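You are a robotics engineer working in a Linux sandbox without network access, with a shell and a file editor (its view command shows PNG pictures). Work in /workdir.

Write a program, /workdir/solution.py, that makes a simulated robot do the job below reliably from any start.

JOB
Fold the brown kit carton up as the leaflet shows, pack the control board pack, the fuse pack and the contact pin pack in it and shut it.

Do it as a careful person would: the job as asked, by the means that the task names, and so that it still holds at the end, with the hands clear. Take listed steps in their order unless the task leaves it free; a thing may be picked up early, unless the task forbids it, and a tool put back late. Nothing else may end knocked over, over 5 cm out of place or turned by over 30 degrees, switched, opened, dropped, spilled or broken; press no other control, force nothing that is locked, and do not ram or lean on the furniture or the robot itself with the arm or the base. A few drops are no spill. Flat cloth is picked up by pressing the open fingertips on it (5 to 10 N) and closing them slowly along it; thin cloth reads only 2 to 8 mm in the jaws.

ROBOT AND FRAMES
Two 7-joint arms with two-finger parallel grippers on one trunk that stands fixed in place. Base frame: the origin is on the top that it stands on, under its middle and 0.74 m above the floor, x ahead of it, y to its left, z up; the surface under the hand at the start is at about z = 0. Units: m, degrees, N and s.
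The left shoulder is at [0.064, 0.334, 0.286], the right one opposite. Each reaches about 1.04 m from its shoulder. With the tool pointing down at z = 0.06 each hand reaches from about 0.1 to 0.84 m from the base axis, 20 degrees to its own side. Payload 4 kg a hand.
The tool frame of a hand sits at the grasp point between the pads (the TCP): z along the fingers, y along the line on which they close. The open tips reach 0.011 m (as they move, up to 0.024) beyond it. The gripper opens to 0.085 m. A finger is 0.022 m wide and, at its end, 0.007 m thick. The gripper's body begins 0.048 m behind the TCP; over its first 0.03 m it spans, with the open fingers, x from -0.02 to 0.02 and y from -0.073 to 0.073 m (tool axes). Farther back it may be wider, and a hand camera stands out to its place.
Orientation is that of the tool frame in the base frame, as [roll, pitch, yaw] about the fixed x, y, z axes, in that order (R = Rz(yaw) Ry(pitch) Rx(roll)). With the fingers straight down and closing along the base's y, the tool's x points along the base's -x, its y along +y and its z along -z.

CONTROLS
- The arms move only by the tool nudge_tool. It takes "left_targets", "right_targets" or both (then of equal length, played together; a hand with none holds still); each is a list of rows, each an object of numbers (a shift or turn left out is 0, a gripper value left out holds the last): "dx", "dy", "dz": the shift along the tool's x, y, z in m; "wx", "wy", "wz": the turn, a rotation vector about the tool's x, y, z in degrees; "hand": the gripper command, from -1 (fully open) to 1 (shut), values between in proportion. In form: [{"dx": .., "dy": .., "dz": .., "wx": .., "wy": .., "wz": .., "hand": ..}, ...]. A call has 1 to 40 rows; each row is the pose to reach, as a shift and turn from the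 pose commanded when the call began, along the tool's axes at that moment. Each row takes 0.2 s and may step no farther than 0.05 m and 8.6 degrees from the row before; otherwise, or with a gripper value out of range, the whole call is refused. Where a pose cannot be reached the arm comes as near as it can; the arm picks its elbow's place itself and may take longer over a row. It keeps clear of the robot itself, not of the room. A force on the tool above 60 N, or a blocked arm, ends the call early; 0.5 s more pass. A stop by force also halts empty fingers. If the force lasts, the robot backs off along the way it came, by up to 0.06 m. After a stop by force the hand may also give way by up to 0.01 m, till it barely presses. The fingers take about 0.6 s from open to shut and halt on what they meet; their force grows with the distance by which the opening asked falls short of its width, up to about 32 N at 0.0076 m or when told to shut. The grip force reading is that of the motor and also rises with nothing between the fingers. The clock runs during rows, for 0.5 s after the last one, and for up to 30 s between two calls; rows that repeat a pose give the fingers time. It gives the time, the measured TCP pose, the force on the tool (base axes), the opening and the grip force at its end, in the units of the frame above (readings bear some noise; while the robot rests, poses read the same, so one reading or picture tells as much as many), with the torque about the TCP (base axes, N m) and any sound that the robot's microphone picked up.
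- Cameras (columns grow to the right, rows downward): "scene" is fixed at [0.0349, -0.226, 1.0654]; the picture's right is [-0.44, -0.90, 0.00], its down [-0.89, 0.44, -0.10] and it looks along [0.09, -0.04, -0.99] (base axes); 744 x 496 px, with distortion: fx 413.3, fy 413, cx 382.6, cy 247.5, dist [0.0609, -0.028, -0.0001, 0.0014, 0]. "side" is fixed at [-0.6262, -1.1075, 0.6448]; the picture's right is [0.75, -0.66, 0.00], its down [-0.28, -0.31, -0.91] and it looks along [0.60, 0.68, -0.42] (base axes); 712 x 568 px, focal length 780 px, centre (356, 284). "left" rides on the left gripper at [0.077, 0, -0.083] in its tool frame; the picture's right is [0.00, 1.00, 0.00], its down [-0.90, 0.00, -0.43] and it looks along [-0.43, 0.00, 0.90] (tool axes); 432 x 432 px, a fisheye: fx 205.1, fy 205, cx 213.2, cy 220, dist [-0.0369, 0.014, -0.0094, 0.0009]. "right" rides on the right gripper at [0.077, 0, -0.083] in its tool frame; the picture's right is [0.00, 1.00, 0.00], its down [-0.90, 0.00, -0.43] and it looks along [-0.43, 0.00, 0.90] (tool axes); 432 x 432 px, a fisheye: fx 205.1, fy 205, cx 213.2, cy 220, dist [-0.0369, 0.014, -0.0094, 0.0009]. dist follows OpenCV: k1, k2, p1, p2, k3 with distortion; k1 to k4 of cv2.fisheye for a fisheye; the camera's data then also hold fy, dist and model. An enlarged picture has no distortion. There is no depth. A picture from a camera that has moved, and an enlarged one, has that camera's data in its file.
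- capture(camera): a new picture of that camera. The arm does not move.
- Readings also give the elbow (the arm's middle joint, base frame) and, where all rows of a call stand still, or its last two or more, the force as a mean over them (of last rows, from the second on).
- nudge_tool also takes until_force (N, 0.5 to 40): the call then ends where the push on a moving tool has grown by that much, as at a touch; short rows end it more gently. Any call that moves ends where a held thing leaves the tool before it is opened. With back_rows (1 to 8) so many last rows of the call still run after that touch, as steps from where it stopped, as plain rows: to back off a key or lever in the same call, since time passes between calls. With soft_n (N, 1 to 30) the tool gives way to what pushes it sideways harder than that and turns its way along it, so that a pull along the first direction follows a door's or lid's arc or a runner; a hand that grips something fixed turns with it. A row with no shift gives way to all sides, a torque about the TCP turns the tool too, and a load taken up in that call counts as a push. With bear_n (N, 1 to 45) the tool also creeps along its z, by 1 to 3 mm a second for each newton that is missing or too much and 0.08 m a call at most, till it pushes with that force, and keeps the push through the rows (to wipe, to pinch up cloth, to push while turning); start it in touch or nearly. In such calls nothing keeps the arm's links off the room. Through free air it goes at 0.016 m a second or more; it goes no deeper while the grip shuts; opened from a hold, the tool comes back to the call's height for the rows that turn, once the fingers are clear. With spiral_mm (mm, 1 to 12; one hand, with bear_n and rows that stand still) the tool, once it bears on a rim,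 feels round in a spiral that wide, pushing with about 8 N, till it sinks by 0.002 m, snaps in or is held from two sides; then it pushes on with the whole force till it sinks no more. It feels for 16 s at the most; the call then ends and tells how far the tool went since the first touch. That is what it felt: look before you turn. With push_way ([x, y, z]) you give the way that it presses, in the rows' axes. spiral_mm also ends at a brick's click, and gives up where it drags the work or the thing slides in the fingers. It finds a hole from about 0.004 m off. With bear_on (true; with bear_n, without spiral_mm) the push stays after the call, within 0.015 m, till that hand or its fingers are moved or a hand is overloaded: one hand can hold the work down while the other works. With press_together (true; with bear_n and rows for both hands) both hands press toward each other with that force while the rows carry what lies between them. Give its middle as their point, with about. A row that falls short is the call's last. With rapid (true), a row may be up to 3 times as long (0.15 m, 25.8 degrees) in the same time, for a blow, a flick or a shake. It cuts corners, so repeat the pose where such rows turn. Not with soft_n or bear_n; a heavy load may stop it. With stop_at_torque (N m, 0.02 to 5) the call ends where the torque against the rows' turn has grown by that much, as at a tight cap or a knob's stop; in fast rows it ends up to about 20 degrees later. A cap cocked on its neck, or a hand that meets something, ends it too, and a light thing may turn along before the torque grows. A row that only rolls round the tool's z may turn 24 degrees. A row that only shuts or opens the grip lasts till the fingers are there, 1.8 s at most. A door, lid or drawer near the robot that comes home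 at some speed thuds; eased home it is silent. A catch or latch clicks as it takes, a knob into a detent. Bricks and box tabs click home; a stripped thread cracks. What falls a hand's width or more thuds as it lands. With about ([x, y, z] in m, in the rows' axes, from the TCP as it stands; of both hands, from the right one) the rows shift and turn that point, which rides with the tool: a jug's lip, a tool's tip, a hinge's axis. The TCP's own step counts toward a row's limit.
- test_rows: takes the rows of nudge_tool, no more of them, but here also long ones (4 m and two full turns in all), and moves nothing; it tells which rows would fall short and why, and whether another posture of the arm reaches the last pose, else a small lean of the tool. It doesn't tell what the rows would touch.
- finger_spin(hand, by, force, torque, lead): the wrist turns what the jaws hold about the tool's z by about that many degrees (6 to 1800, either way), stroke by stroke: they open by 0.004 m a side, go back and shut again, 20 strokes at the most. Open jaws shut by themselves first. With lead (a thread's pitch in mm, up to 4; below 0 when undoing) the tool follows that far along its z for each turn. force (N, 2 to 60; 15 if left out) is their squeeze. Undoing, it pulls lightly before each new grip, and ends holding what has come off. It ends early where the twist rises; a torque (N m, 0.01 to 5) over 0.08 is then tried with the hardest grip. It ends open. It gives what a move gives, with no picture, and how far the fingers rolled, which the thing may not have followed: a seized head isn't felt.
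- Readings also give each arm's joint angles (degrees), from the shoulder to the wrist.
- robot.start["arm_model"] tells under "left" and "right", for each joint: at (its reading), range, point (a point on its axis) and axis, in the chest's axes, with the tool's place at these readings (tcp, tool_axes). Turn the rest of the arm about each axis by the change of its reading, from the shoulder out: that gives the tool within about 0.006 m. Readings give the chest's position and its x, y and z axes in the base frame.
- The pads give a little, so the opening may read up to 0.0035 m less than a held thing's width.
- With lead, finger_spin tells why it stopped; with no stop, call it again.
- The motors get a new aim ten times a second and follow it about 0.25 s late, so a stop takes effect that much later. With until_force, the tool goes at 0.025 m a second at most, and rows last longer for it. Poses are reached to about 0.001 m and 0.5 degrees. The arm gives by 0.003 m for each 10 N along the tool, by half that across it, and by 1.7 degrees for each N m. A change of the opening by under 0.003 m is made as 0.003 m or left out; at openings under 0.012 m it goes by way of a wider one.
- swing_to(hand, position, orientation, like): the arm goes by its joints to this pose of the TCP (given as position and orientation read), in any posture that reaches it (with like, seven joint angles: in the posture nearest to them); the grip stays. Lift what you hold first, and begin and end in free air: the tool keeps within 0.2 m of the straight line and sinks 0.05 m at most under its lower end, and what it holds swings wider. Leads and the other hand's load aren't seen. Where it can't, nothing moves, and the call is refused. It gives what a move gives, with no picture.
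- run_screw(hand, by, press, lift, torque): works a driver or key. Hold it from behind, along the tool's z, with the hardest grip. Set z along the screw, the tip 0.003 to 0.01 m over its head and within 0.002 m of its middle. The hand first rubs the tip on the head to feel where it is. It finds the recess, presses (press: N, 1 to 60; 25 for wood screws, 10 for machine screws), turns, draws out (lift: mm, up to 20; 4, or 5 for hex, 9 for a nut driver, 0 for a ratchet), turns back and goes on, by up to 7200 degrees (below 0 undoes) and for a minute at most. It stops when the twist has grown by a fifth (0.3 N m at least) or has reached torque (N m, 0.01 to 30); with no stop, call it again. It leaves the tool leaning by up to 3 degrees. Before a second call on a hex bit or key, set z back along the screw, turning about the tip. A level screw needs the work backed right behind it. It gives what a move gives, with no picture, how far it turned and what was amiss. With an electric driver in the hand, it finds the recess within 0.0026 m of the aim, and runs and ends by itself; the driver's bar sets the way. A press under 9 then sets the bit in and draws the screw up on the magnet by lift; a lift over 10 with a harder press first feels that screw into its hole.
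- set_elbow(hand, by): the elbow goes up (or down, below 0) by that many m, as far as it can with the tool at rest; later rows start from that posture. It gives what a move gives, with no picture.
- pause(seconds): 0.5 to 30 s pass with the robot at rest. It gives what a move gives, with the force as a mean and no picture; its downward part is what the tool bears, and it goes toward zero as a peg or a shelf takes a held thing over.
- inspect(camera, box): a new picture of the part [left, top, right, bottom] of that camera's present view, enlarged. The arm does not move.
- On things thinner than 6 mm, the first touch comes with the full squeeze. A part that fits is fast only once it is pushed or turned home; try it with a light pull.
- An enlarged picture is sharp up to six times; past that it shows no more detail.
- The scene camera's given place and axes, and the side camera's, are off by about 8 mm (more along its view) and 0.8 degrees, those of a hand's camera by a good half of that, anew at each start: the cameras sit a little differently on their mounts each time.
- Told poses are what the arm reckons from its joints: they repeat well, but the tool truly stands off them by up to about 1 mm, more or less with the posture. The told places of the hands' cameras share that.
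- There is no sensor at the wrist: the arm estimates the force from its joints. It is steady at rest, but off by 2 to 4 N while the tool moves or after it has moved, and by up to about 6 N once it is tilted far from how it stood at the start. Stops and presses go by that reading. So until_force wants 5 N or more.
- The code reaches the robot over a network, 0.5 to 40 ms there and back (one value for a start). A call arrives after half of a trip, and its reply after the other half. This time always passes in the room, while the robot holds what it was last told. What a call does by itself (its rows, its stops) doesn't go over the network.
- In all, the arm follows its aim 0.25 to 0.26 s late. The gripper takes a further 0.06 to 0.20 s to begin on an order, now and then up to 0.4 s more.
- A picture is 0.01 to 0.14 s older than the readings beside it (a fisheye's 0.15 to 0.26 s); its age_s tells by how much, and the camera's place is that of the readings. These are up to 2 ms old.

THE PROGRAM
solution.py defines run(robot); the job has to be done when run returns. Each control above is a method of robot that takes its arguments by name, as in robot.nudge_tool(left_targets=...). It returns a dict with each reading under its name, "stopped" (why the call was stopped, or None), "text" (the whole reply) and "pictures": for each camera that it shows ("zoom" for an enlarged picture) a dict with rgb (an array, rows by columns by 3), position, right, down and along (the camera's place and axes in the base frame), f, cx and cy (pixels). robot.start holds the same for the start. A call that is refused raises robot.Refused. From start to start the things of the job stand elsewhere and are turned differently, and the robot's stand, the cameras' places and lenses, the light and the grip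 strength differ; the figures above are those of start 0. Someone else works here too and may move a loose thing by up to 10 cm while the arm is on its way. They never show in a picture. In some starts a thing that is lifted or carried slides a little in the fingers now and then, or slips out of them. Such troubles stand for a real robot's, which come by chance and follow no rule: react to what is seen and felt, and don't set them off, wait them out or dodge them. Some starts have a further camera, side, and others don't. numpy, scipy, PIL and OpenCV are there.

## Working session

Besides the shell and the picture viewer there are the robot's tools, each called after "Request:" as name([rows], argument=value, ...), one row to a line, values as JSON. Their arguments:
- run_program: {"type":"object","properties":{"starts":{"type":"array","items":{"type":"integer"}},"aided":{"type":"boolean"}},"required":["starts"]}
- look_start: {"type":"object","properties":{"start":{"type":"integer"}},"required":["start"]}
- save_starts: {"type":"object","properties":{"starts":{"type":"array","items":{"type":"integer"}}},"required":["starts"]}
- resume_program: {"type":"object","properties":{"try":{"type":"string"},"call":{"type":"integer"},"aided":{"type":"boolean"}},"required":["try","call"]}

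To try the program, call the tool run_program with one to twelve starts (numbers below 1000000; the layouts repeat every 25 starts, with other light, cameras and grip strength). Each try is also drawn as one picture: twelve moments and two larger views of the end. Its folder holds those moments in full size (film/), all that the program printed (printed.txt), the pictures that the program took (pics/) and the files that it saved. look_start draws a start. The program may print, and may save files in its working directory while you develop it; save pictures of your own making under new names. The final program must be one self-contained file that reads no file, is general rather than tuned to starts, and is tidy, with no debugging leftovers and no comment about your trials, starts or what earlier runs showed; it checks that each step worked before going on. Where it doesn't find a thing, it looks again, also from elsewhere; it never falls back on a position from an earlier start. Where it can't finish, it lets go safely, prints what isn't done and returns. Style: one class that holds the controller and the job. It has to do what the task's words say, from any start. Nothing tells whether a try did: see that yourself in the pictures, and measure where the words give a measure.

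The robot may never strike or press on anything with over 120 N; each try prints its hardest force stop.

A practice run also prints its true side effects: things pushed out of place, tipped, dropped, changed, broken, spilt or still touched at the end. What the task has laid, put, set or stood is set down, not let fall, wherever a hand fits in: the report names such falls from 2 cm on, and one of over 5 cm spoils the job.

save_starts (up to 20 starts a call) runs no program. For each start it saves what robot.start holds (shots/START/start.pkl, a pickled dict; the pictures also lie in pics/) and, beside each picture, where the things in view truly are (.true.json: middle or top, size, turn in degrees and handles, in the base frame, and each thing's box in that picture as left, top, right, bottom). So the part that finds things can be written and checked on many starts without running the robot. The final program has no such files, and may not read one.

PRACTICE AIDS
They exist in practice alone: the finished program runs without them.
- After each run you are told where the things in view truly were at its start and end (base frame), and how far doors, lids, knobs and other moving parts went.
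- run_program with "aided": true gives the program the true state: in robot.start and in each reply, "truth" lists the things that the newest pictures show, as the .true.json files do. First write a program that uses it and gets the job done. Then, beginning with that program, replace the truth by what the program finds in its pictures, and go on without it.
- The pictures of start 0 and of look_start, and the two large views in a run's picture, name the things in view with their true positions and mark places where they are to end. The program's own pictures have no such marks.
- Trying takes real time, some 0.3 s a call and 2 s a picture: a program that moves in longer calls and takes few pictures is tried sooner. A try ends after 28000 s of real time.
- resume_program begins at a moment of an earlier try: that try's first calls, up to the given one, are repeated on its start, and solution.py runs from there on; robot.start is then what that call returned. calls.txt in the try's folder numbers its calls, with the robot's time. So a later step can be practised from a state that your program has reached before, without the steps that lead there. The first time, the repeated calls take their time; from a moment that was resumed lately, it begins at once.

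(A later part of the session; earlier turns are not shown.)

```bash
cd /workdir; wc -l dev/*.py; cat dev/t.py; cat /tmp/m_free.txt /tmp/m_30.txt
```

```text
   25 dev/common.py
   10 dev/e1.py
   44 dev/fake.py
  102 dev/foot_dev.py
   17 dev/kin.py
   70 dev/lib0.py
   17 dev/maps.py
  193 dev/p0_head.py
  385 dev/p1_motion.py
  527 dev/p3_job.py
   16 dev/sheet.py
   20 dev/t.py
   20 dev/why.py
   11 dev/zs.py
 1457 total
def trial(d):
    d.pics0=d.robot.start['pictures']; d.peek('scene'); d.true_room()
    for n,xy in (('fuse pack',(0.30,0.50)),('control board pack',(0.22,0.56))):
        d.carry(n,*d.carry_plans(n,[(frame(turn(UP,a),(*xy,0)),0) for a in (0,90)],[1])); print(n,'aside',d.state['time'])
    def goto(x,y):
        for _ in range(3):
            g=d.station(x,y)
            if np.abs(g-d.carton)[:3,3].max()<0.008 and abs(d.yaw)<2: break
            d.drag(g); print('drag',d.carton[:2,3],d.yaw,d.state['time'])
    goto(0.25,-0.03)
    for name,work,play,after in d.folds():
        print('==',name)
        if name=='flap': goto(0.26,-0.11)
        d.loud=name in('rim',); d.watch=(d.at(0,-0.05,0.03),0.13) if d.loud else None; d.show=FRONT
        play(d.stage(work(name))); d.angles.update(after); d.watch=None; d.loud=False
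        got=d.peek('scene',say=False); print('#%d t%.0f'%(d.robot.n,d.state['time']),d.carton[:2,3],round(d.yaw,1),{k:got.get(k) for k in after})
    d.unpin(); d.track()
    for n in PACKS: d.pack(n); d.track(); print(n,d.robot.n,d.state['time'],d.local(d.robot.truth[n]['centre']))
    d.loud=True; d.show=LID; d.watch=(d.at(0,0.02,0.06),0.17)
    d.shut(d.stage(d.shut_work(0.03))); d.robot.pause(seconds=5); d.peek('scene','side'); d.zoom('side',*d.watch)
far side    y= [-0.2, -0.16, -0.12, -0.08, -0.04, 0, 0.04]
  0.16   2.3l  2.5l  1.6r  1.3r  1.5r  2.6l  1.6l
  0.19   2.3l  2.0r  1.4r  1.4r  1.3r  2.0l  1.4l
  0.22   1.9l  1.6l  1.3r  1.3r  1.2r  1.3r  1.4l
  0.25   1.9r  1.4l  1.4r  1.2r  1.2r  1.2r  1.4l
  0.28   1.6r  1.4r  1.2r  1.2r  1.2r  1.2r  1.4r
  1.6s each
near side    y= [-0.2, -0.16, -0.12, -0.08, -0.04, 0, 0.04]
  0.16   2.1l  2.4l  2.1l  1.9l   .     .     .  
  0.19   1.8l  1.8l  2.0l  1.8l  5.7r   .    5.6l
  0.22   1.7l  1.8l  2.1l  1.8l  3.0l  4.9l  3.1r
  0.25   1.4l  1.5l  1.6l  1.8l  1.8l  3.2l  2.0r
  0.28   1.4l  1.4l  1.5l  1.8l  1.8l  2.3l  1.9r
  1.4s each
far front ear    y= [-0.2, -0.16, -0.12, -0.08, -0.04, 0, 0.04]
  0.16   1.9l  2.2l  1.9l  2.0l  1.3l  1.3l  1.4l
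  0.19   2.1l  2.2l  1.6l  1.4l  1.2l  1.1r  1.4l
  0.22   2.1l  2.1l  1.8l  1.5l  1.0r  1.0r  1.1r
  0.25   2.1l  1.7l  1.6r  1.1r  0.8r  0.9r  1.0r
  0.28   1.6r  1.3r  1.0r  0.8r  0.8r  0.8r  1.0r
  1.1s each
far back ear    y= [-0.2, -0.16, -0.12, -0.08, -0.04, 0, 0.04]
  0.16   4.1l  2.6r  1.8r  1.2r  1.1r  1.3r  1.2r
  0.19   2.6r  2.2r  1.8r  1.2r  1.1r  1.2l  1.3r
  0.22   1.8l  2.0r  1.8r  1.5l  1.2r  1.1l  1.0l
far side    y= [-0.2, -0.16, -0.12, -0.08, -0.04, 0, 0.04, 0.08, 0.12, 0.16]
  0.10   3.6l  3.3l  2.7r  2.2r  2.5r   .    2.6l  2.2l  2.7l  4.0r
  0.12   2.4l  2.8l  3.3l  2.9r  2.9r   .    2.9l  3.0l  3.8l  4.6r
  0.15   2.4l  2.4l  2.7l  9.8r 10.5r   .    5.1l  8.1l  7.2l  9.2l
  0.17   2.2l  2.1l  4.7l   .     .     .     .     .     .     .  
  0.20   2.2l  2.0l  7.2l   .     .     .     .     .     .     .  
  1.1s each
near side    y= [-0.2, -0.16, -0.12, -0.08, -0.04, 0, 0.04, 0.08, 0.12, 0.16]
  0.10   4.1l  2.4l  1.9l  1.9l   .     .     .    2.0r  2.0r  2.5r
  0.12   3.2l  2.4l  1.9l  1.7l   .     .     .    1.7r  2.1r  2.5r
  0.15   2.3l  2.4l  1.9l  1.9l   .     .     .    1.9r  2.0r  2.5r
  0.17   1.9l  2.0l  2.1l  1.9l   .     .     .    2.0r  2.2r  2.6r
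  0.20   1.7l  1.8l  2.9l  2.5l  5.2r   .    5.1l  2.6r  3.0r  3.6r
  1.3s each
far front ear    y= [-0.2, -0.16, -0.12, -0.08, -0.04, 0, 0.04, 0.08, 0.12, 0.16]
  0.10    .    4.8l  6.6l   .    3.7l  2.0l  1.8l  2.8l  1.8l  3.7l
  0.12   5.8l  2.8l  3.7l  4.3l  2.0l  1.2l  1.9l  1.5l  1.6l  3.0l
  0.15   2.6l  2.2l  2.3l  2.6l  2.4l  2.9l  2.8l  2.7l  3.2l  4.2l
  0.17   1.9l  1.8l  1.5l  1.5l  4.9l   .     .     .     .     .  
  0.20   2.1l  2.6l  1.6l  3.2l  6.1l   .     .     .     .     .  
  0.7s each
far back ear    y= [-0.2, -0.16, -0.12, -0.08, -0.04, 0, 0.04, 0.08, 0.12, 0.16]
  0.10   6.4r  3.4r  1.6r  2.6r  1.7r  1.8r  3.6r   .    6.6r  4.7r
```

```bash
cd /workdir; cat dev/p0_head.py dev/p3_job.py
```

```text
"""Folds the kit carton up as its leaflet shows, packs the three packs in it and shuts it."""
import re
from collections import namedtuple
from itertools import product

import cv2
import numpy as np
from scipy.optimize import least_squares
from scipy.spatial import cKDTree
from scipy.spatial.transform import Rotation

HANDS = ("left", "right")
OTHER = {"left": "right", "right": "left"}
UP = np.array([0.0, 0.0, 1.0])
WIDE = 0.085                                    # full opening of a gripper
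FINGER_WIDTH, FINGER_THICK = 0.022, 0.007
CARD = 0.003                                    # thickness of the card


def _both_halves(half):
    return half + [(-u, v) for u, v in reversed(half)]


def _blank():
    """The flat blank in mm; u runs across it, v from the front wall to the lid.

    For each panel: its parent, a point of its crease, the way from the crease outward, its outline.
    """
    def strip(parent, way, half):
        return parent, (0, half[0][1]), (0, way), _both_halves(half)

    panels = {
        "floor": (None, (0, 0), (0, 1), _both_halves([(91.5, -76.7), (91.5, 76.7)])),
        "front": strip("floor", -1, [(93, -76.7), (93, -124.7)]),
        "rim": strip("front", -1, [(88.7, -124.7), (88.7, -131.2)]),
        "inner": strip("rim", -1, [(88.5, -131.2), (85.7, -176.2), (68, -176.2), (66, -179.5),
                                   (35, -179.5), (33, -176.2)]),
        "back": strip("floor", 1, [(91.5, 76.7), (91.5, 124.5)]),
        "lid": strip("back", 1, [(87.3, 124.5), (87.3, 267.6)]),
        "flap": strip("lid", 1, [(82, 267.6), (70.7, 307)]),
    }
    for sign, end in ((1, "far"), (-1, "near")):
        for name, parent, crease, way, outline in (
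            ("side", "floor", (91.5, 0), (1, 0), [(91.5, -73.5), (139.5, -73.5), (139.5, 73.5), (91.5, 73.5)]),
            ("front ear", end + " side", (116, -73.3), (0, -1),
             [(94.6, -73.3), (137.5, -73.3), (137.5, -111.5), (127.5, -131.7), (94.6, -131.7)]),
            ("back ear", end + " side", (116, 73.3), (0, 1),
             [(94.6, 73.3), (137.5, 73.3), (137.5, 107.5), (127.5, 127.5), (94.6, 127.5)]),
            ("wing", "lid", (87, 210), (1, 0),
             [(87, 131), (95, 132.5), (103, 138), (112, 148), (120, 160), (127, 175), (127, 245.5), (87, 260)]),
        ):
            panels[f"{end} {name}"] = (parent, (sign * crease[0], crease[1]), (sign * way[0], way[1]),
                                       [(sign * u, v) for u, v in outline])
    return panels


Panel = namedtuple("Panel", "parent crease way outline")
PANELS = {name: Panel(parent, np.array([*crease, 0.0]) / 1000, np.array([*way, 0.0]),
                      np.array([(u, v, 0.0) for u, v in outline]) / 1000)
          for name, (parent, crease, way, outline) in _blank().items()}

# The packs in the order of packing: length, width and height; where each goes in the carton (u, v);
# and whether it lies there with its length across, in which case it is gripped by its ends.
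Pack = namedtuple("Pack", "size place across")
PACKS = {"fuse pack": Pack((0.060, 0.040, 0.018), (0.033, 0.037), True),
         "control board pack": Pack((0.085, 0.056, 0.020), (-0.034, -0.007), False),
         "contact pin pack": Pack((0.065, 0.036, 0.018), (0.036, -0.022), False)}

# Balls round a hand, in its tool frame: x, y, z, radius, and the share of the opening that adds to y.
HAND_BALLS = np.array(
    [(0, s * y, z, r, s * k) for s in (1, -1) for y, z, r, k in
     ((0.004, 0.010, 0.012, 0.5), (0.008, -0.012, 0.014, 0.5), (0.020, -0.036, 0.020, 0.4), (0.040, -0.062, 0.022, 0.15))]
    + [(0, 0, -0.075, 0.038, 0), (0, 0, -0.12, 0.042, 0), (0, 0, -0.17, 0.044, 0), (0, 0, -0.215, 0.044, 0),
       (0, 0, -0.26, 0.046, 0), (0.082, 0, -0.092, 0.022, 0), (-0.05, 0, -0.066, 0.02, 0), (-0.05, 0, -0.095, 0.02, 0),
       (0.055, 0.025, -0.16, 0.026, 0), (0.055, -0.025, -0.16, 0.026, 0),
       (0.02, 0, 0.008, 0.03, 0), (-0.02, 0, 0.008, 0.03, 0)])
FINGER_BALLS, LOAD_BALLS = [0, 1, 4, 5], [len(HAND_BALLS) - 2, len(HAND_BALLS) - 1]
ARM_BALLS = [(1, 3, k) for k in (0.3, 0.48, 0.66, 0.84, 1.0)] + [(3, 5, k) for k in (0.2, 0.4, 0.6, 0.8, 1.0)]
RADII = np.r_[HAND_BALLS[:, 3], [0.05] * len(ARM_BALLS)]

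Step = namedtuple("Step", "pose width")                  # a tool pose and the opening that goes with it
Stroke = namedtuple("Stroke", "steps pace hold", defaults=[0])   # steps played in one go, then a rest in s
Move = namedtuple("Move", "hand steps cost tag")         # one way to do a stroke
Plan = namedtuple("Plan", "move joints balls cost")      # that way, with the arm's postures along it
# A two-handed step: the ways to do it, the ways to hold the carton, the panels it moves, their farthest angles.
Work = namedtuple("Work", "moves pins moving peaks", defaults=[(), ()])
LID = ("back", "lid", "flap", "far wing", "near wing")
FRONT = ("front", "rim", "inner")


class Stuck(Exception):
    """A step of the job cannot be done."""


def unit(v):
    v = np.asarray(v, float)
    return v / np.linalg.norm(v, axis=-1, keepdims=True)


def turn(axis, degrees):
    return Rotation.from_rotvec(unit(axis) * np.radians(degrees)).as_matrix()


def frame(axes, origin):
    pose = np.eye(4)
    pose[:3, :3], pose[:3, 3] = axes, origin
    return pose


def apply(pose, points):
    return np.asarray(points, float) @ pose[:3, :3].T + pose[:3, 3]


def moved(step, shift):
    return Step(frame(step.pose[:3, :3], step.pose[:3, 3] + shift), step.width)


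def tool_axes(closing, lean=(0, 0, 0)):
    """Fingers down and closing along `closing`; then the wrist leans along `lean`, by its length in degrees."""
    y = unit(closing)
    axes = np.column_stack([np.cross(y, -UP), y, -UP])
    size = np.linalg.norm(lean)
    return turn(np.cross(UP, lean), size) @ axes if size > 1e-9 else axes


def tip_length(width):
    """How far the fingertips reach beyond the TCP at this opening."""
    return 0.024 - 0.057 * (1 - np.sqrt(1 - (width / 0.114 - 0.087) ** 2))


def tip_at(point, axes, width=0.0):
    return Step(frame(axes, np.asarray(point) - tip_length(width) * axes[:, 2]), width)


def tip_of(step):
    return apply(step.pose, (0, 0, tip_length(step.width)))


def tip_corner(axes, toward):
    """From the middle of the shut fingertips to their edge or corner that reaches farthest that way."""
    share = np.clip(unit(toward) @ axes[:, :2] / 0.05, -1, 1)
    return axes[:, :2] @ (share * (FINGER_WIDTH / 2, FINGER_THICK))


def open_tip(axes, finger, toward):
    """From the middle between the wide open fingertips to the point of the one on the `finger` side
    that reaches farthest that way."""
    side = np.sign(axes[:, 1] @ finger)
    corners = np.array([(x, side * (WIDE / 2 + y), z) for x in (-0.01, 0.01) for y, z in ((0, 0), (0.007, 0), (0.0115, -0.003))]) @ axes.T
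    reach = corners @ unit(toward)
    return corners[reach > reach.max() - 0.0005].mean(0)


def move_of(hand, strokes, cost):
    strokes = [Stroke(*stroke) for stroke in strokes]
    return Move(hand, [step for stroke in strokes for step in stroke.steps], cost, strokes)


def steps_between(a, b, length, degrees=7.0):
    """Even steps from a to b (without a), with the fingertips on a straight line."""
    spin = Rotation.from_matrix(a.pose[:3, :3].T @ b.pose[:3, :3]).as_rotvec()
    start, end = tip_of(a), tip_of(b)
    count = int(max(np.linalg.norm(end - start) / length, np.degrees(np.linalg.norm(spin)) / degrees) - 1e-6) + 1
    return [tip_at(start + k * (end - start), a.pose[:3, :3] @ Rotation.from_rotvec(k * spin).as_matrix(),
                   a.width + k * (b.width - a.width)) for k in np.arange(1, count + 1) / count]


def panel_pose(name, angles):
    """Takes a panel's points in the flat blank to where they are with the creases at these angles."""
    panel = PANELS[name]
    if panel.parent is None:
        return np.eye(4)
    fold = turn(np.cross(panel.way, UP), angles.get(name, 0.0))
    return panel_pose(panel.parent, angles) @ frame(fold, panel.crease - fold @ panel.crease)


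def fill(outline, pitch):
    """Points about `pitch` apart over a flat convex outline."""
    middle = np.mean(outline, axis=0)
    points = [middle[None]]
    rings = int(np.linalg.norm(outline - middle, axis=1).max() / pitch) + 1
    for k in np.arange(1, rings + 1) / rings:
        ring = middle + k * (outline - middle)
        for a, b in zip(ring, np.roll(ring, 1, axis=0)):
            points.append(np.linspace(a, b, int(np.linalg.norm(b - a) / pitch) + 1, endpoint=False))
    return np.concatenate(points)


def settled(angle):
    """Where a crease comes to rest after it was folded this far and held there."""
    return max(0.0, 0.65 * (angle - 12))


    # ------------------------------------------------------------------ the carton's frame

    def at(self, u, v, height=CARD / 2):
        return apply(self.carton, (u, v, height - CARD / 2))

    @property
    def across(self):
        return self.carton[:3, 0]

    @property
    def lengthwise(self):
        return self.carton[:3, 1]

    def crease(self, name, offset=0.0):
        """A point of a panel's crease, the way outward and the way up from it when unfolded."""
        panel = PANELS[name]
        pose = self.carton @ panel_pose(panel.parent, self.angles)
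        return apply(pose, panel.crease + offset * np.abs(np.cross(panel.way, UP))), pose[:3, :3] @ panel.way, pose[:3, 2]

    def closings(self):
        return self.across, -self.across, self.lengthwise, -self.lengthwise

    def slanted(self, axes, degrees):
        """These tool axes with the wrist leaning across the carton, to its far side."""
        return turn(np.cross(UP, self.across), degrees) @ axes

    # ------------------------------------------------------------------ pinning the carton down

    def pins(self, *spots):
        """Shut fingertips bear on the flat card at one of these spots (u, v, cost)."""
        moves = []
        leans = [np.zeros(3)] + [size * turn(UP, bearing) @ self.across for size in (16, 30) for bearing in range(0, 360, 45)]
        for closing, lean in product(self.closings(), leans):
            axes = tool_axes(closing, lean)
            for (u, v, cost), hand in product(spots, HANDS):
                down = tip_at(self.at(u, v, CARD) - tip_corner(axes, -UP), axes)
                moves.append(Move(hand, [moved(down, 0.085 * UP), down], cost + (np.linalg.norm(lean) / 45) ** 2, (u, v, 0.014)))
        return moves

    def rim_pins(self, places, closings):
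        """The fingertips, leaning outward, bear on the outer edge of the rim and leave the opening free."""
        moves, out = [], -self.lengthwise
        for u, hand, closing, lean, slant in product(places, HANDS, closings, (28, 36), (0, 14, 26)):
            axes = self.slanted(tool_axes(closing, lean * out), slant)
            down = self.corner_at(self.at(u, -0.072, 0.0555), axes)
            moves.append(Move(hand, [moved(down, 0.05 * UP), down], (slant / 25) ** 2 - lean / 50, (u, -0.078, 0.008)))
        return moves

    def corner_at(self, point, axes):
        """Shut fingertips that lean out over the front wall, with the middle of their upper edge at this point."""
        edge = max((FINGER_WIDTH / 2 * axes[:, 0], FINGER_THICK * axes[:, 1]), key=lambda half: abs(unit(half) @ self.lengthwise))
        return tip_at(point - edge * np.sign(edge @ self.lengthwise), axes)

    def pin(self, move):
        hand, down, depth = move.hand, self.corrected(move.steps[-1]), move.tag[2]
        self.play({hand: [moved(down, 0.012 * UP)]}, 0.025)
        self.pinning = (hand, move.tag)
        if not self.play({hand: [moved(down, -depth * UP)]}, 0.006) or not depth - 0.006 < self.lag(hand)[2] < depth + 0.004:
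            self.unpin()
            raise Stuck("a fingertip did not come down on the card")

    def unpin(self):
        if self.pinning:
            hand, self.pinning = self.pinning[0], None
            self.rise(hand)

    def rise(self, hand, height=0.09):
        now = self.aim[hand]
        self.play({hand: [moved(now, max(0.015, height - tip_of(now)[2]) * UP)]}, 0.025)

    def pair(self, work):
        """The best way for both arms to do a work: (cost, the working arm's plan, the pinning arm's plan)."""
        self.update_obstacles(without=work.moving)
        plans = self.plans(work.moves)
        self.update_obstacles(peaks=work.peaks)
        best = (np.inf, None, None)
        if plans and self.pinning and any(self.pinning[1] == pin.tag for pin in work.pins):
            holder = self.balls_now(self.pinning[0])
            cost, plan = self.best_beside(plans, OTHER[self.pinning[0]], [holder])
            if plan and self.clearance(holder, 0.005) > 0:
                best = (cost, plan, None)
        if plans and best[0] > plans[0].cost + 1.5:
            hands = {OTHER[plan.move.hand] for plan in plans}
            fresh = self.best_pair(plans, self.plans([pin for pin in work.pins if pin.hand in hands], slack=0.005))
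            best = fresh if fresh[0] < best[0] - 0.5 else best
        self.update_obstacles()
        return best

    def stage(self, work):
        """Pins the carton and brings the other hand to the start of the best move, which is returned."""
        self.planned = self.carton.copy()
        _, plan, pin = self.pair(work)
        if plan and not pin and not self.travel(plan.move.hand, plan.joints[0], plan.move.steps[0].width):
            self.unpin()
            _, plan, pin = self.pair(work)
        if plan is None:
            raise Stuck("the two hands cannot both reach the carton")
        if pin:
            self.unpin()
            self.take_up(pin, plan)
            self.pin(pin.move)
        self.track()
        return plan.move

    def corrected(self, step):
        """A planned step, moved along with what the carton has moved since."""
        return Step(self.carton @ np.linalg.inv(self.planned) @ step.pose, step.width)

    def perform(self, hand, strokes, shift=0.0):
        for stroke in strokes:
            self.do(hand, Stroke(*stroke), shift)

    def do(self, hand, stroke, shift=0.0):
        if not self.play({hand: [moved(self.corrected(step), shift) for step in stroke.steps]}, stroke.pace):
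            raise Stuck("a hand was stopped on its way")
        if stroke.hold:
            self.note(self.robot.pause(seconds=stroke.hold))

    # ------------------------------------------------------------------ folding a panel that lies flat

    def nose_at(self, point, out, axes):
        """The shut fingertips with their lower front edge at this point, facing against `out`."""
        corner = tip_corner(axes, -out - UP)
        return tip_at(point - corner - UP * (tip_corner(axes, -UP)[2] - corner[2]), axes)

    def lift_grips(self, out):
        """Ways to hold the shut fingers against a cut edge, with what each costs."""
        along = np.cross(out, UP)
        for sign, lean in product((1, -1), (4, 14, 24)):
            yield tool_axes(sign * along, -lean * out), lean / 40
            yield tool_axes(sign * out, -lean * out), lean / 40 + 3
< truncated lines 325-463 >
...c.append(tip_at(crease + np.interp(roll, (100, 172), (0.03, 0.036)) * along + back, axes))
            moves.append(move_of(hand, [
                ([moved(arc[0], 0.04 * UP), arc[0]], 0.025), (arc[:7], 0.008), (arc[7:], 0.005),
                (tips((4, -0.060, 0.015), (4, -0.065, 0.014), (4, -0.065, 0.001), (8, -0.068, 0.001), (8, -0.068, -0.004)), 0.003),
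                (tips((8, -0.068, 0), (14, -0.074, 0)), 0.002), (tips((14, -0.074, -0.01)), 0.003),
                (tips((8, -0.062, 0.008), (8, -0.05, 0.022), (4, -0.05, 0.062), (0, -0.072, 0.062)), 0.02),
                (tips((0, -0.072, 0.036)), 0.005), (tips((0, -0.072, 0.1)), 0.02)], (slant / 12) ** 2))
        return Work(moves, self.front_pins(), FRONT)

    def roll(self, move):
        hand, (*rolling, slide, press, clear, seat, away) = move.hand, move.tag
        self.perform(hand, rolling)
        self.sounds.clear()
        for deeper in (0, 0.002, 0.004):
            self.perform(hand, [slide, press], -deeper * self.lengthwise)
            if self.sounds:
                return self.perform(hand, [clear, seat, away])
        self.perform(hand, [clear, away])
        raise Stuck("the tabs of the front wall do not click into their slots")

    # ------------------------------------------------------------------ the back wall and the lid

    def lid_work(self, _):
        """A hand pinches a wing and swings back wall and lid up in one piece."""
        moves, out = [], self.lengthwise
        for side, hand, sign, first, last in product((1, -1), HANDS, (1, -1), (20, 0, -20), (-36, -50)):
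            def holding(angle, width=0.0):
                axes = tool_axes(sign * self.across, np.interp(angle, (0, 95), (first, last)) * out)
                pose = self.carton @ panel_pose("lid", {"back": angle, "lid": -0.02 * angle})
                return tip_at(apply(pose, (side * 0.086, 0.182, 0.026)) + 0.012 * axes[:, 2], axes, width)

            down, free = holding(0, 0.03), holding(84, 0.02)
            moves.append(move_of(hand, [
                ([moved(down, 0.07 * UP), down], 0.025), ([holding(0)], 0.01), ([holding(a) for a in np.linspace(6, 94, 15)], 0.015, 5),
                ([holding(84)], 0.02), ([free], 0.01), ([moved(free, -0.05 * free.pose[:3, 2])], 0.025)], 1.5 - (first - last) / 50))
        return Work(moves, self.rim_pins((0, -0.045, 0.045), self.closings()), LID)

    def shut_work(self, u):
        """One open finger carries the lid over, drawing it forward, which keeps the back wall up.
        Then the hand slides back till its other finger stands behind the back wall, and presses the lid home."""
        moves, out = [], self.lengthwise

        def on_lid(back, lid, reach):
            pose = self.carton @ panel_pose("lid", {"back": back, "lid": lid})
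            return apply(pose, PANELS["lid"].crease + (u, reach, -CARD / 2)), pose[:3, 2]

        for hand, sign, slant in product(HANDS, (1, -1), (0, 13, 24)):
            def leaning(degrees):
                return self.slanted(tool_axes(sign * out, degrees * out), slant)

            def pressing(lid, reach, lean):
                point, push = on_lid(90, lid, reach)
                return tip_at(point - open_tip(leaning(lean), -out, push), leaning(lean), WIDE)

            def caging(lid, lean, gap=0.0):
                step, along = pressing(lid, 0.08, lean), on_lid(90, lid, 1)[0] - on_lid(90, lid, 0)[0]
                rear = tip_of(step) + WIDE / 2 * sign * step.pose[:3, 1] - self.at(0, 0.0785 + gap)
                return moved(step, -along * (rear @ out) / (along @ out))

            axes = leaning(19)
            rising = [tip_at(on_lid(back, lid, 0.1446)[0] + below * axes[:, 2] + (WIDE / 2 + 0.0115) * sign * axes[:, 1], axes, WIDE)
                      for back, lid, below in np.linspace((self.angles["back"] - 10, self.angles["lid"], 0.034), (84, 8, 0.026), 7)]
            start = moved(rising[0], 0.02 * out)
            over = [pressing(lid, 0.115, 19) for lid in (15, 25, 35, 45, 53, 60, 65)]
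            moves.append(move_of(hand, [
                ([moved(start, 0.06 * UP), start], 0.025), (rising + over, 0.012),
                ([caging(65, 19, 0.009), caging(65, 31, 0.009), caging(64, 31)], 0.006),
                ([caging(68, 29), caging(72, 27), caging(76, 25)], 0.004), ([caging(82, 22), caging(87, 19), caging(91.5, 17)], 0.004, 4),
                ([caging(86, 17, 0.004), moved(caging(86, 17, 0.004), 0.08 * UP)], 0.008)], (slant / 20) ** 2 + 8 * abs(u)))
        return Work(moves, self.rim_pins((u,), self.closings()[:2]), LID)

    def tuck_strokes(self, u, axes):
        """The pinning hand leaves the rim, folds the flap in, goes down with it and draws back."""
        def on_flap(lid, flap, reach):
            pose = self.carton @ panel_pose("flap", {"back": 90, "lid": lid, "flap": flap})
            point, push = apply(pose, PANELS["flap"].crease + (u, reach, -CARD / 2)), pose[:3, 2]
            share = np.clip(push @ axes[:, 0] / 0.15, -1, 1)
            return tip_at(point - share * 0.0095 * axes[:, 0] - np.clip(push @ axes[:, 1] / 0.3, -1, 1) * 0.006 * axes[:, 1], axes)

        arc = [on_flap(64, flap, reach) for flap, reach in np.linspace((50, 0.027), (106, 0.021), 9)]
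        down = [on_flap(lid, 106, 0.021) for lid in (68, 72, 76)]
        return [([self.corner_at(self.at(u, -0.082, 0.058), axes), self.corner_at(self.at(u, -0.108, 0.075), axes),
                  self.corner_at(self.at(u, -0.104, 0.112), axes), moved(arc[0], -0.01 * axes[:, 2])], 0.015), (arc, 0.004), (down, 0.004),
                ([moved(down[-1], -0.02 * self.lengthwise + 0.004 * UP), moved(down[-1], -0.05 * self.lengthwise + 0.05 * UP)], 0.01)]

    def shut(self, move):
        hand, (approach, over, cage, lower, press, away) = move.hand, move.tag
        other, (u, _, _) = self.pinning
        self.perform(hand, [approach, over, cage])
        self.pinning, self.planned, drift = None, self.carton.copy(), self.planned
        reach, fold, follow, back = self.tuck_strokes(u, self.aim[other].pose[:3, :3])
        self.perform(other, [reach, fold])
        self.planned = drift
        self.play({hand: [self.corrected(step) for step in lower.steps], other: follow[0]}, 0.004)
        self.play({other: back[0]}, 0.01)
        if self.lag(hand)[2] > 0.003:
            raise Stuck("the flap does not go in behind the front wall")
        self.perform(hand, [press, away])

    # ------------------------------------------------------------------ dragging

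    def drag_moves(self, goal):
        """The open fingertips bear on a flat panel and take the carton along to the goal."""
        spin = Rotation.from_matrix(goal[:3, :3] @ self.carton[:3, :3].T).as_rotvec(degrees=True)[2]
        spots = [(0, 0.03, 0.1), (0, -0.03, 0.2)]
        if not self.angles.get("back"):
            spots += [(0, 0.1, 0), (0, 0.17, 0.2), (0, 0.22, 0.4)]
        if not self.angles.get("far side") and not self.angles.get("near side"):
            spots += [(0.04, 0.03, 0.3), (0.04, -0.03, 0.3)]
        moves = []
        for (u, v, cost), hand, closing, lean in product(spots, HANDS, self.closings(), (0, -14, 14, -28, 28)):
            if abs(closing @ self.lengthwise) > 0.5 and (v not in (0.17, 0.22) and not u):
                continue
            spot = np.array([u, v if abs(closing @ self.across) > 0.5 else np.clip(v, 0.19, 0.2) * (not u), CARD / 2])
            start, end = apply(self.carton, spot), apply(goal, spot)
            path = []
            for k in np.linspace(0, 1, 5):
                axes = turn(UP, k * spin) @ tool_axes(closing, lean * np.cross(closing, UP))
                path.append(tip_at(start + k * (end - start) + UP * FINGER_WIDTH / 2 * abs(axes[2, 0]), axes, WIDE))
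            moves.append(Move(hand, [moved(path[0], 0.08 * UP), *path, moved(path[-1], 0.08 * UP)], cost + (lean / 25) ** 2, None))
        return moves

    def drag(self, goal):
        """One pull toward the goal, or as much of the way as a hand can follow."""
        self.unpin()
        self.update_obstacles(without=PANELS)
        for share in (1, 0.6, 0.3):
            spin = Rotation.from_matrix(goal[:3, :3] @ self.carton[:3, :3].T).as_rotvec(degrees=True)[2]
            part = frame(turn(UP, share * spin) @ self.carton[:3, :3], self.carton[:3, 3] + share * (goal - self.carton)[:3, 3])
            plans = self.plans(self.drag_moves(part), slack=0.005)
            if plans:
                break
        self.update_obstacles()
        if not plans:
            raise Stuck("no hand can draw the carton to where there is room")
        plan = plans[0]
        self.make_way(plan)
        self.take_up(plan)
        hand, (_, *path, above) = plan.move.hand, plan.move.steps
        self.play({hand: [moved(path[0], 0.008 * UP)]}, 0.025)
        sink = 0.003
        for _ in range(3):
            self.play({hand: [moved(path[0], -sink * UP)]}, 0.004)
            missing = 0.003 - self.lag(hand)[2]
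            if abs(missing) < 0.0008:
                break
            sink += missing
        self.play({hand: [moved(step, -sink * UP) for step in path]}, 0.008)
        self.play({hand: [above]}, 0.02)
        self.carton = part
        self.track()

    # ------------------------------------------------------------------ the packs

    def grasp_moves(self, name, poses, grips, spare):
        """A hand comes down round a pack that lies at one of the poses. A grip is (axis to close along, its sign, lean)."""
        moves = []
        for (pose, cost), grip, hand in product(poses, grips, HANDS):
            axis, sign, lean = grip
            closing = sign * pose[:3, axis]
            axes = tool_axes(closing, lean * np.cross(closing, UP))
            width = PACKS[name].size[axis]
            tip = pose[:3, 3] + (0.004 + FINGER_WIDTH / 2 * abs(axes[2, 0])) * UP + 0.004 * axes[:, 2] * (1, 1, 0)
            down = Step(tip_at(tip, axes, width).pose, min(WIDE, width + spare))
            moves.append(Move(hand, [moved(down, 0.11 * UP), moved(down, 0.05 * UP), down], cost + (lean / 25) ** 2, (grip, pose)))
        return moves

    def carry_plans(self, name, poses, axes):
        """The best way for one hand to take a pack up and to set it down at one of the poses (pose, cost)."""
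        grips = list(product(axes, (1, -1), (0, -16, 16, -32, 32)))
        poses = [(pose @ frame(turn(UP, half), 0), cost) for pose, cost in poses for half in (0, 180)]
        self.update_obstacles(without=(name,))
        takes = self.plans(self.grasp_moves(name, [(self.packs[name], 0)], grips, 0.026), slack=0.008)
        usable = {(plan.move.hand, plan.move.tag[0]) for plan in takes}
        puts = self.plans([move for move in self.grasp_moves(name, poses, grips, 0.007) if (move.hand, move.tag[0]) in usable], slack=0.012)
        self.update_obstacles()
        pairs = [(take, put) for take, put in product(takes, puts)
                 if (take.move.hand, take.move.tag[0]) == (put.move.hand, put.move.tag[0])]
        return min(pairs, default=None, key=lambda pair: pair[0].cost + pair[1].cost + 0.1 * abs(pair[0].joints[0, 6] - pair[1].joints[0, 6]))

    def make_way(self, plan):
        """Moves the other arm aside if it stands where this plan's arm has to work."""
        other = OTHER[plan.move.hand]
        if self.gap(plan.balls, self.balls_now(other)).min() < 0.05:
            self.park(other, plan.balls)

    def carry(self, name, take, put):
        hand, (axis, _, _) = take.move.hand, take.move.tag[0]
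        width = PACKS[name].size[axis]
        self.unpin()
        self.make_way(take)
        self.take_up(take)
        self.track_pack(name, hand)
        above, _, down = self.grasp_moves(name, [(self.packs[name], 0)], [take.move.tag[0]], 0.026)[HANDS.index(hand)].steps
        self.play({hand: [above, moved(down, 0.03 * UP)]}, 0.03)
        if not self.play({hand: [down]}, 0.008, until_force=12):
            self.play({hand: [above]})
            raise Stuck(f"the fingers do not get round the {name}")
        self.grip(hand, width - 0.008)
        held = abs(self.measured(hand).width - width + 0.001) < 0.004
        if not held:
            self.grip(hand, down.width)
        self.carrying = hand if held else None
        self.play({hand: [Step(above.pose, self.aim[hand].width)]}, 0.02)
        if not held:
            raise Stuck(f"the {name} is not in the fingers")
        del self.packs[name]
        self.update_obstacles()
        self.make_way(put)
        self.take_up(put._replace(move=put.move._replace(steps=[self.aim[hand]])))
        above, _, down = put.move.steps
        shut = self.aim[hand].width
        self.play({hand: [Step(moved(down, 0.012 * UP).pose, shut)]}, 0.02)
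        self.play({hand: [Step(moved(down, -0.001 * UP).pose, shut)]}, 0.004)
        self.carrying = None
        self.grip(hand, down.width)
        self.play({hand: [above]}, 0.02)
        self.packs[name] = put.move.tag[1]
        self.update_obstacles()

    def place_of(self, name):
        pack = PACKS[name]
        length = self.across if pack.across else self.lengthwise
        return frame(np.column_stack([length, np.cross(UP, length), UP]), self.at(*pack.place, CARD))

    def pack(self, name):
        plans = self.carry_plans(name, [(self.place_of(name), 0)], [0 if PACKS[name].across else 1])
        if not plans:
            raise Stuck(f"no hand reaches both the {name} and its place")
        self.carry(name, *plans)

    # ------------------------------------------------------------------ the job

    def folds(self):
        """The folds in their order: (name, how it is laid out, how it is played, the angles that it leaves)."""
        def lifting(name):
            return lambda move: self.lift(move, self.crease(name)[1])

        def plain(move):
            self.perform(move.hand, move.tag)

        def side(end):
            return (f"{end} side", self.side_work, lifting(f"{end} side"),
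                    {f"{end} side": 91, f"{end} front ear": -32, f"{end} back ear": -32})

        def ear(end, which):
            return f"{end} {which} ear", self.ear_work, plain, {f"{end} {which} ear": 85, f"{end} side": 86}

        def wing(end):
            return f"{end} wing", self.wing_work, lifting(f"{end} wing"), {f"{end} wing": 88}

        return [side("far"), side("near"), *(ear(*pair) for pair in product(("far", "near"), ("front", "back"))),
                ("inner", self.bend_work, lifting("front"), {"rim": 3, "inner": 67}),
                ("front", self.front_work, lifting("front"), {"front": 45}),
                ("rim", self.roll_work, self.roll, {"front": 90, "rim": 88, "inner": 92, "far side": 89, "near side": 89,
                                                    "far front ear": 90, "near front ear": 90}),
                ("flap", self.flap_work, lifting("flap"), {"flap": 55}), wing("near"), wing("far"),
                ("back", self.lid_work, plain, {"back": 39, "lid": 0})]
```

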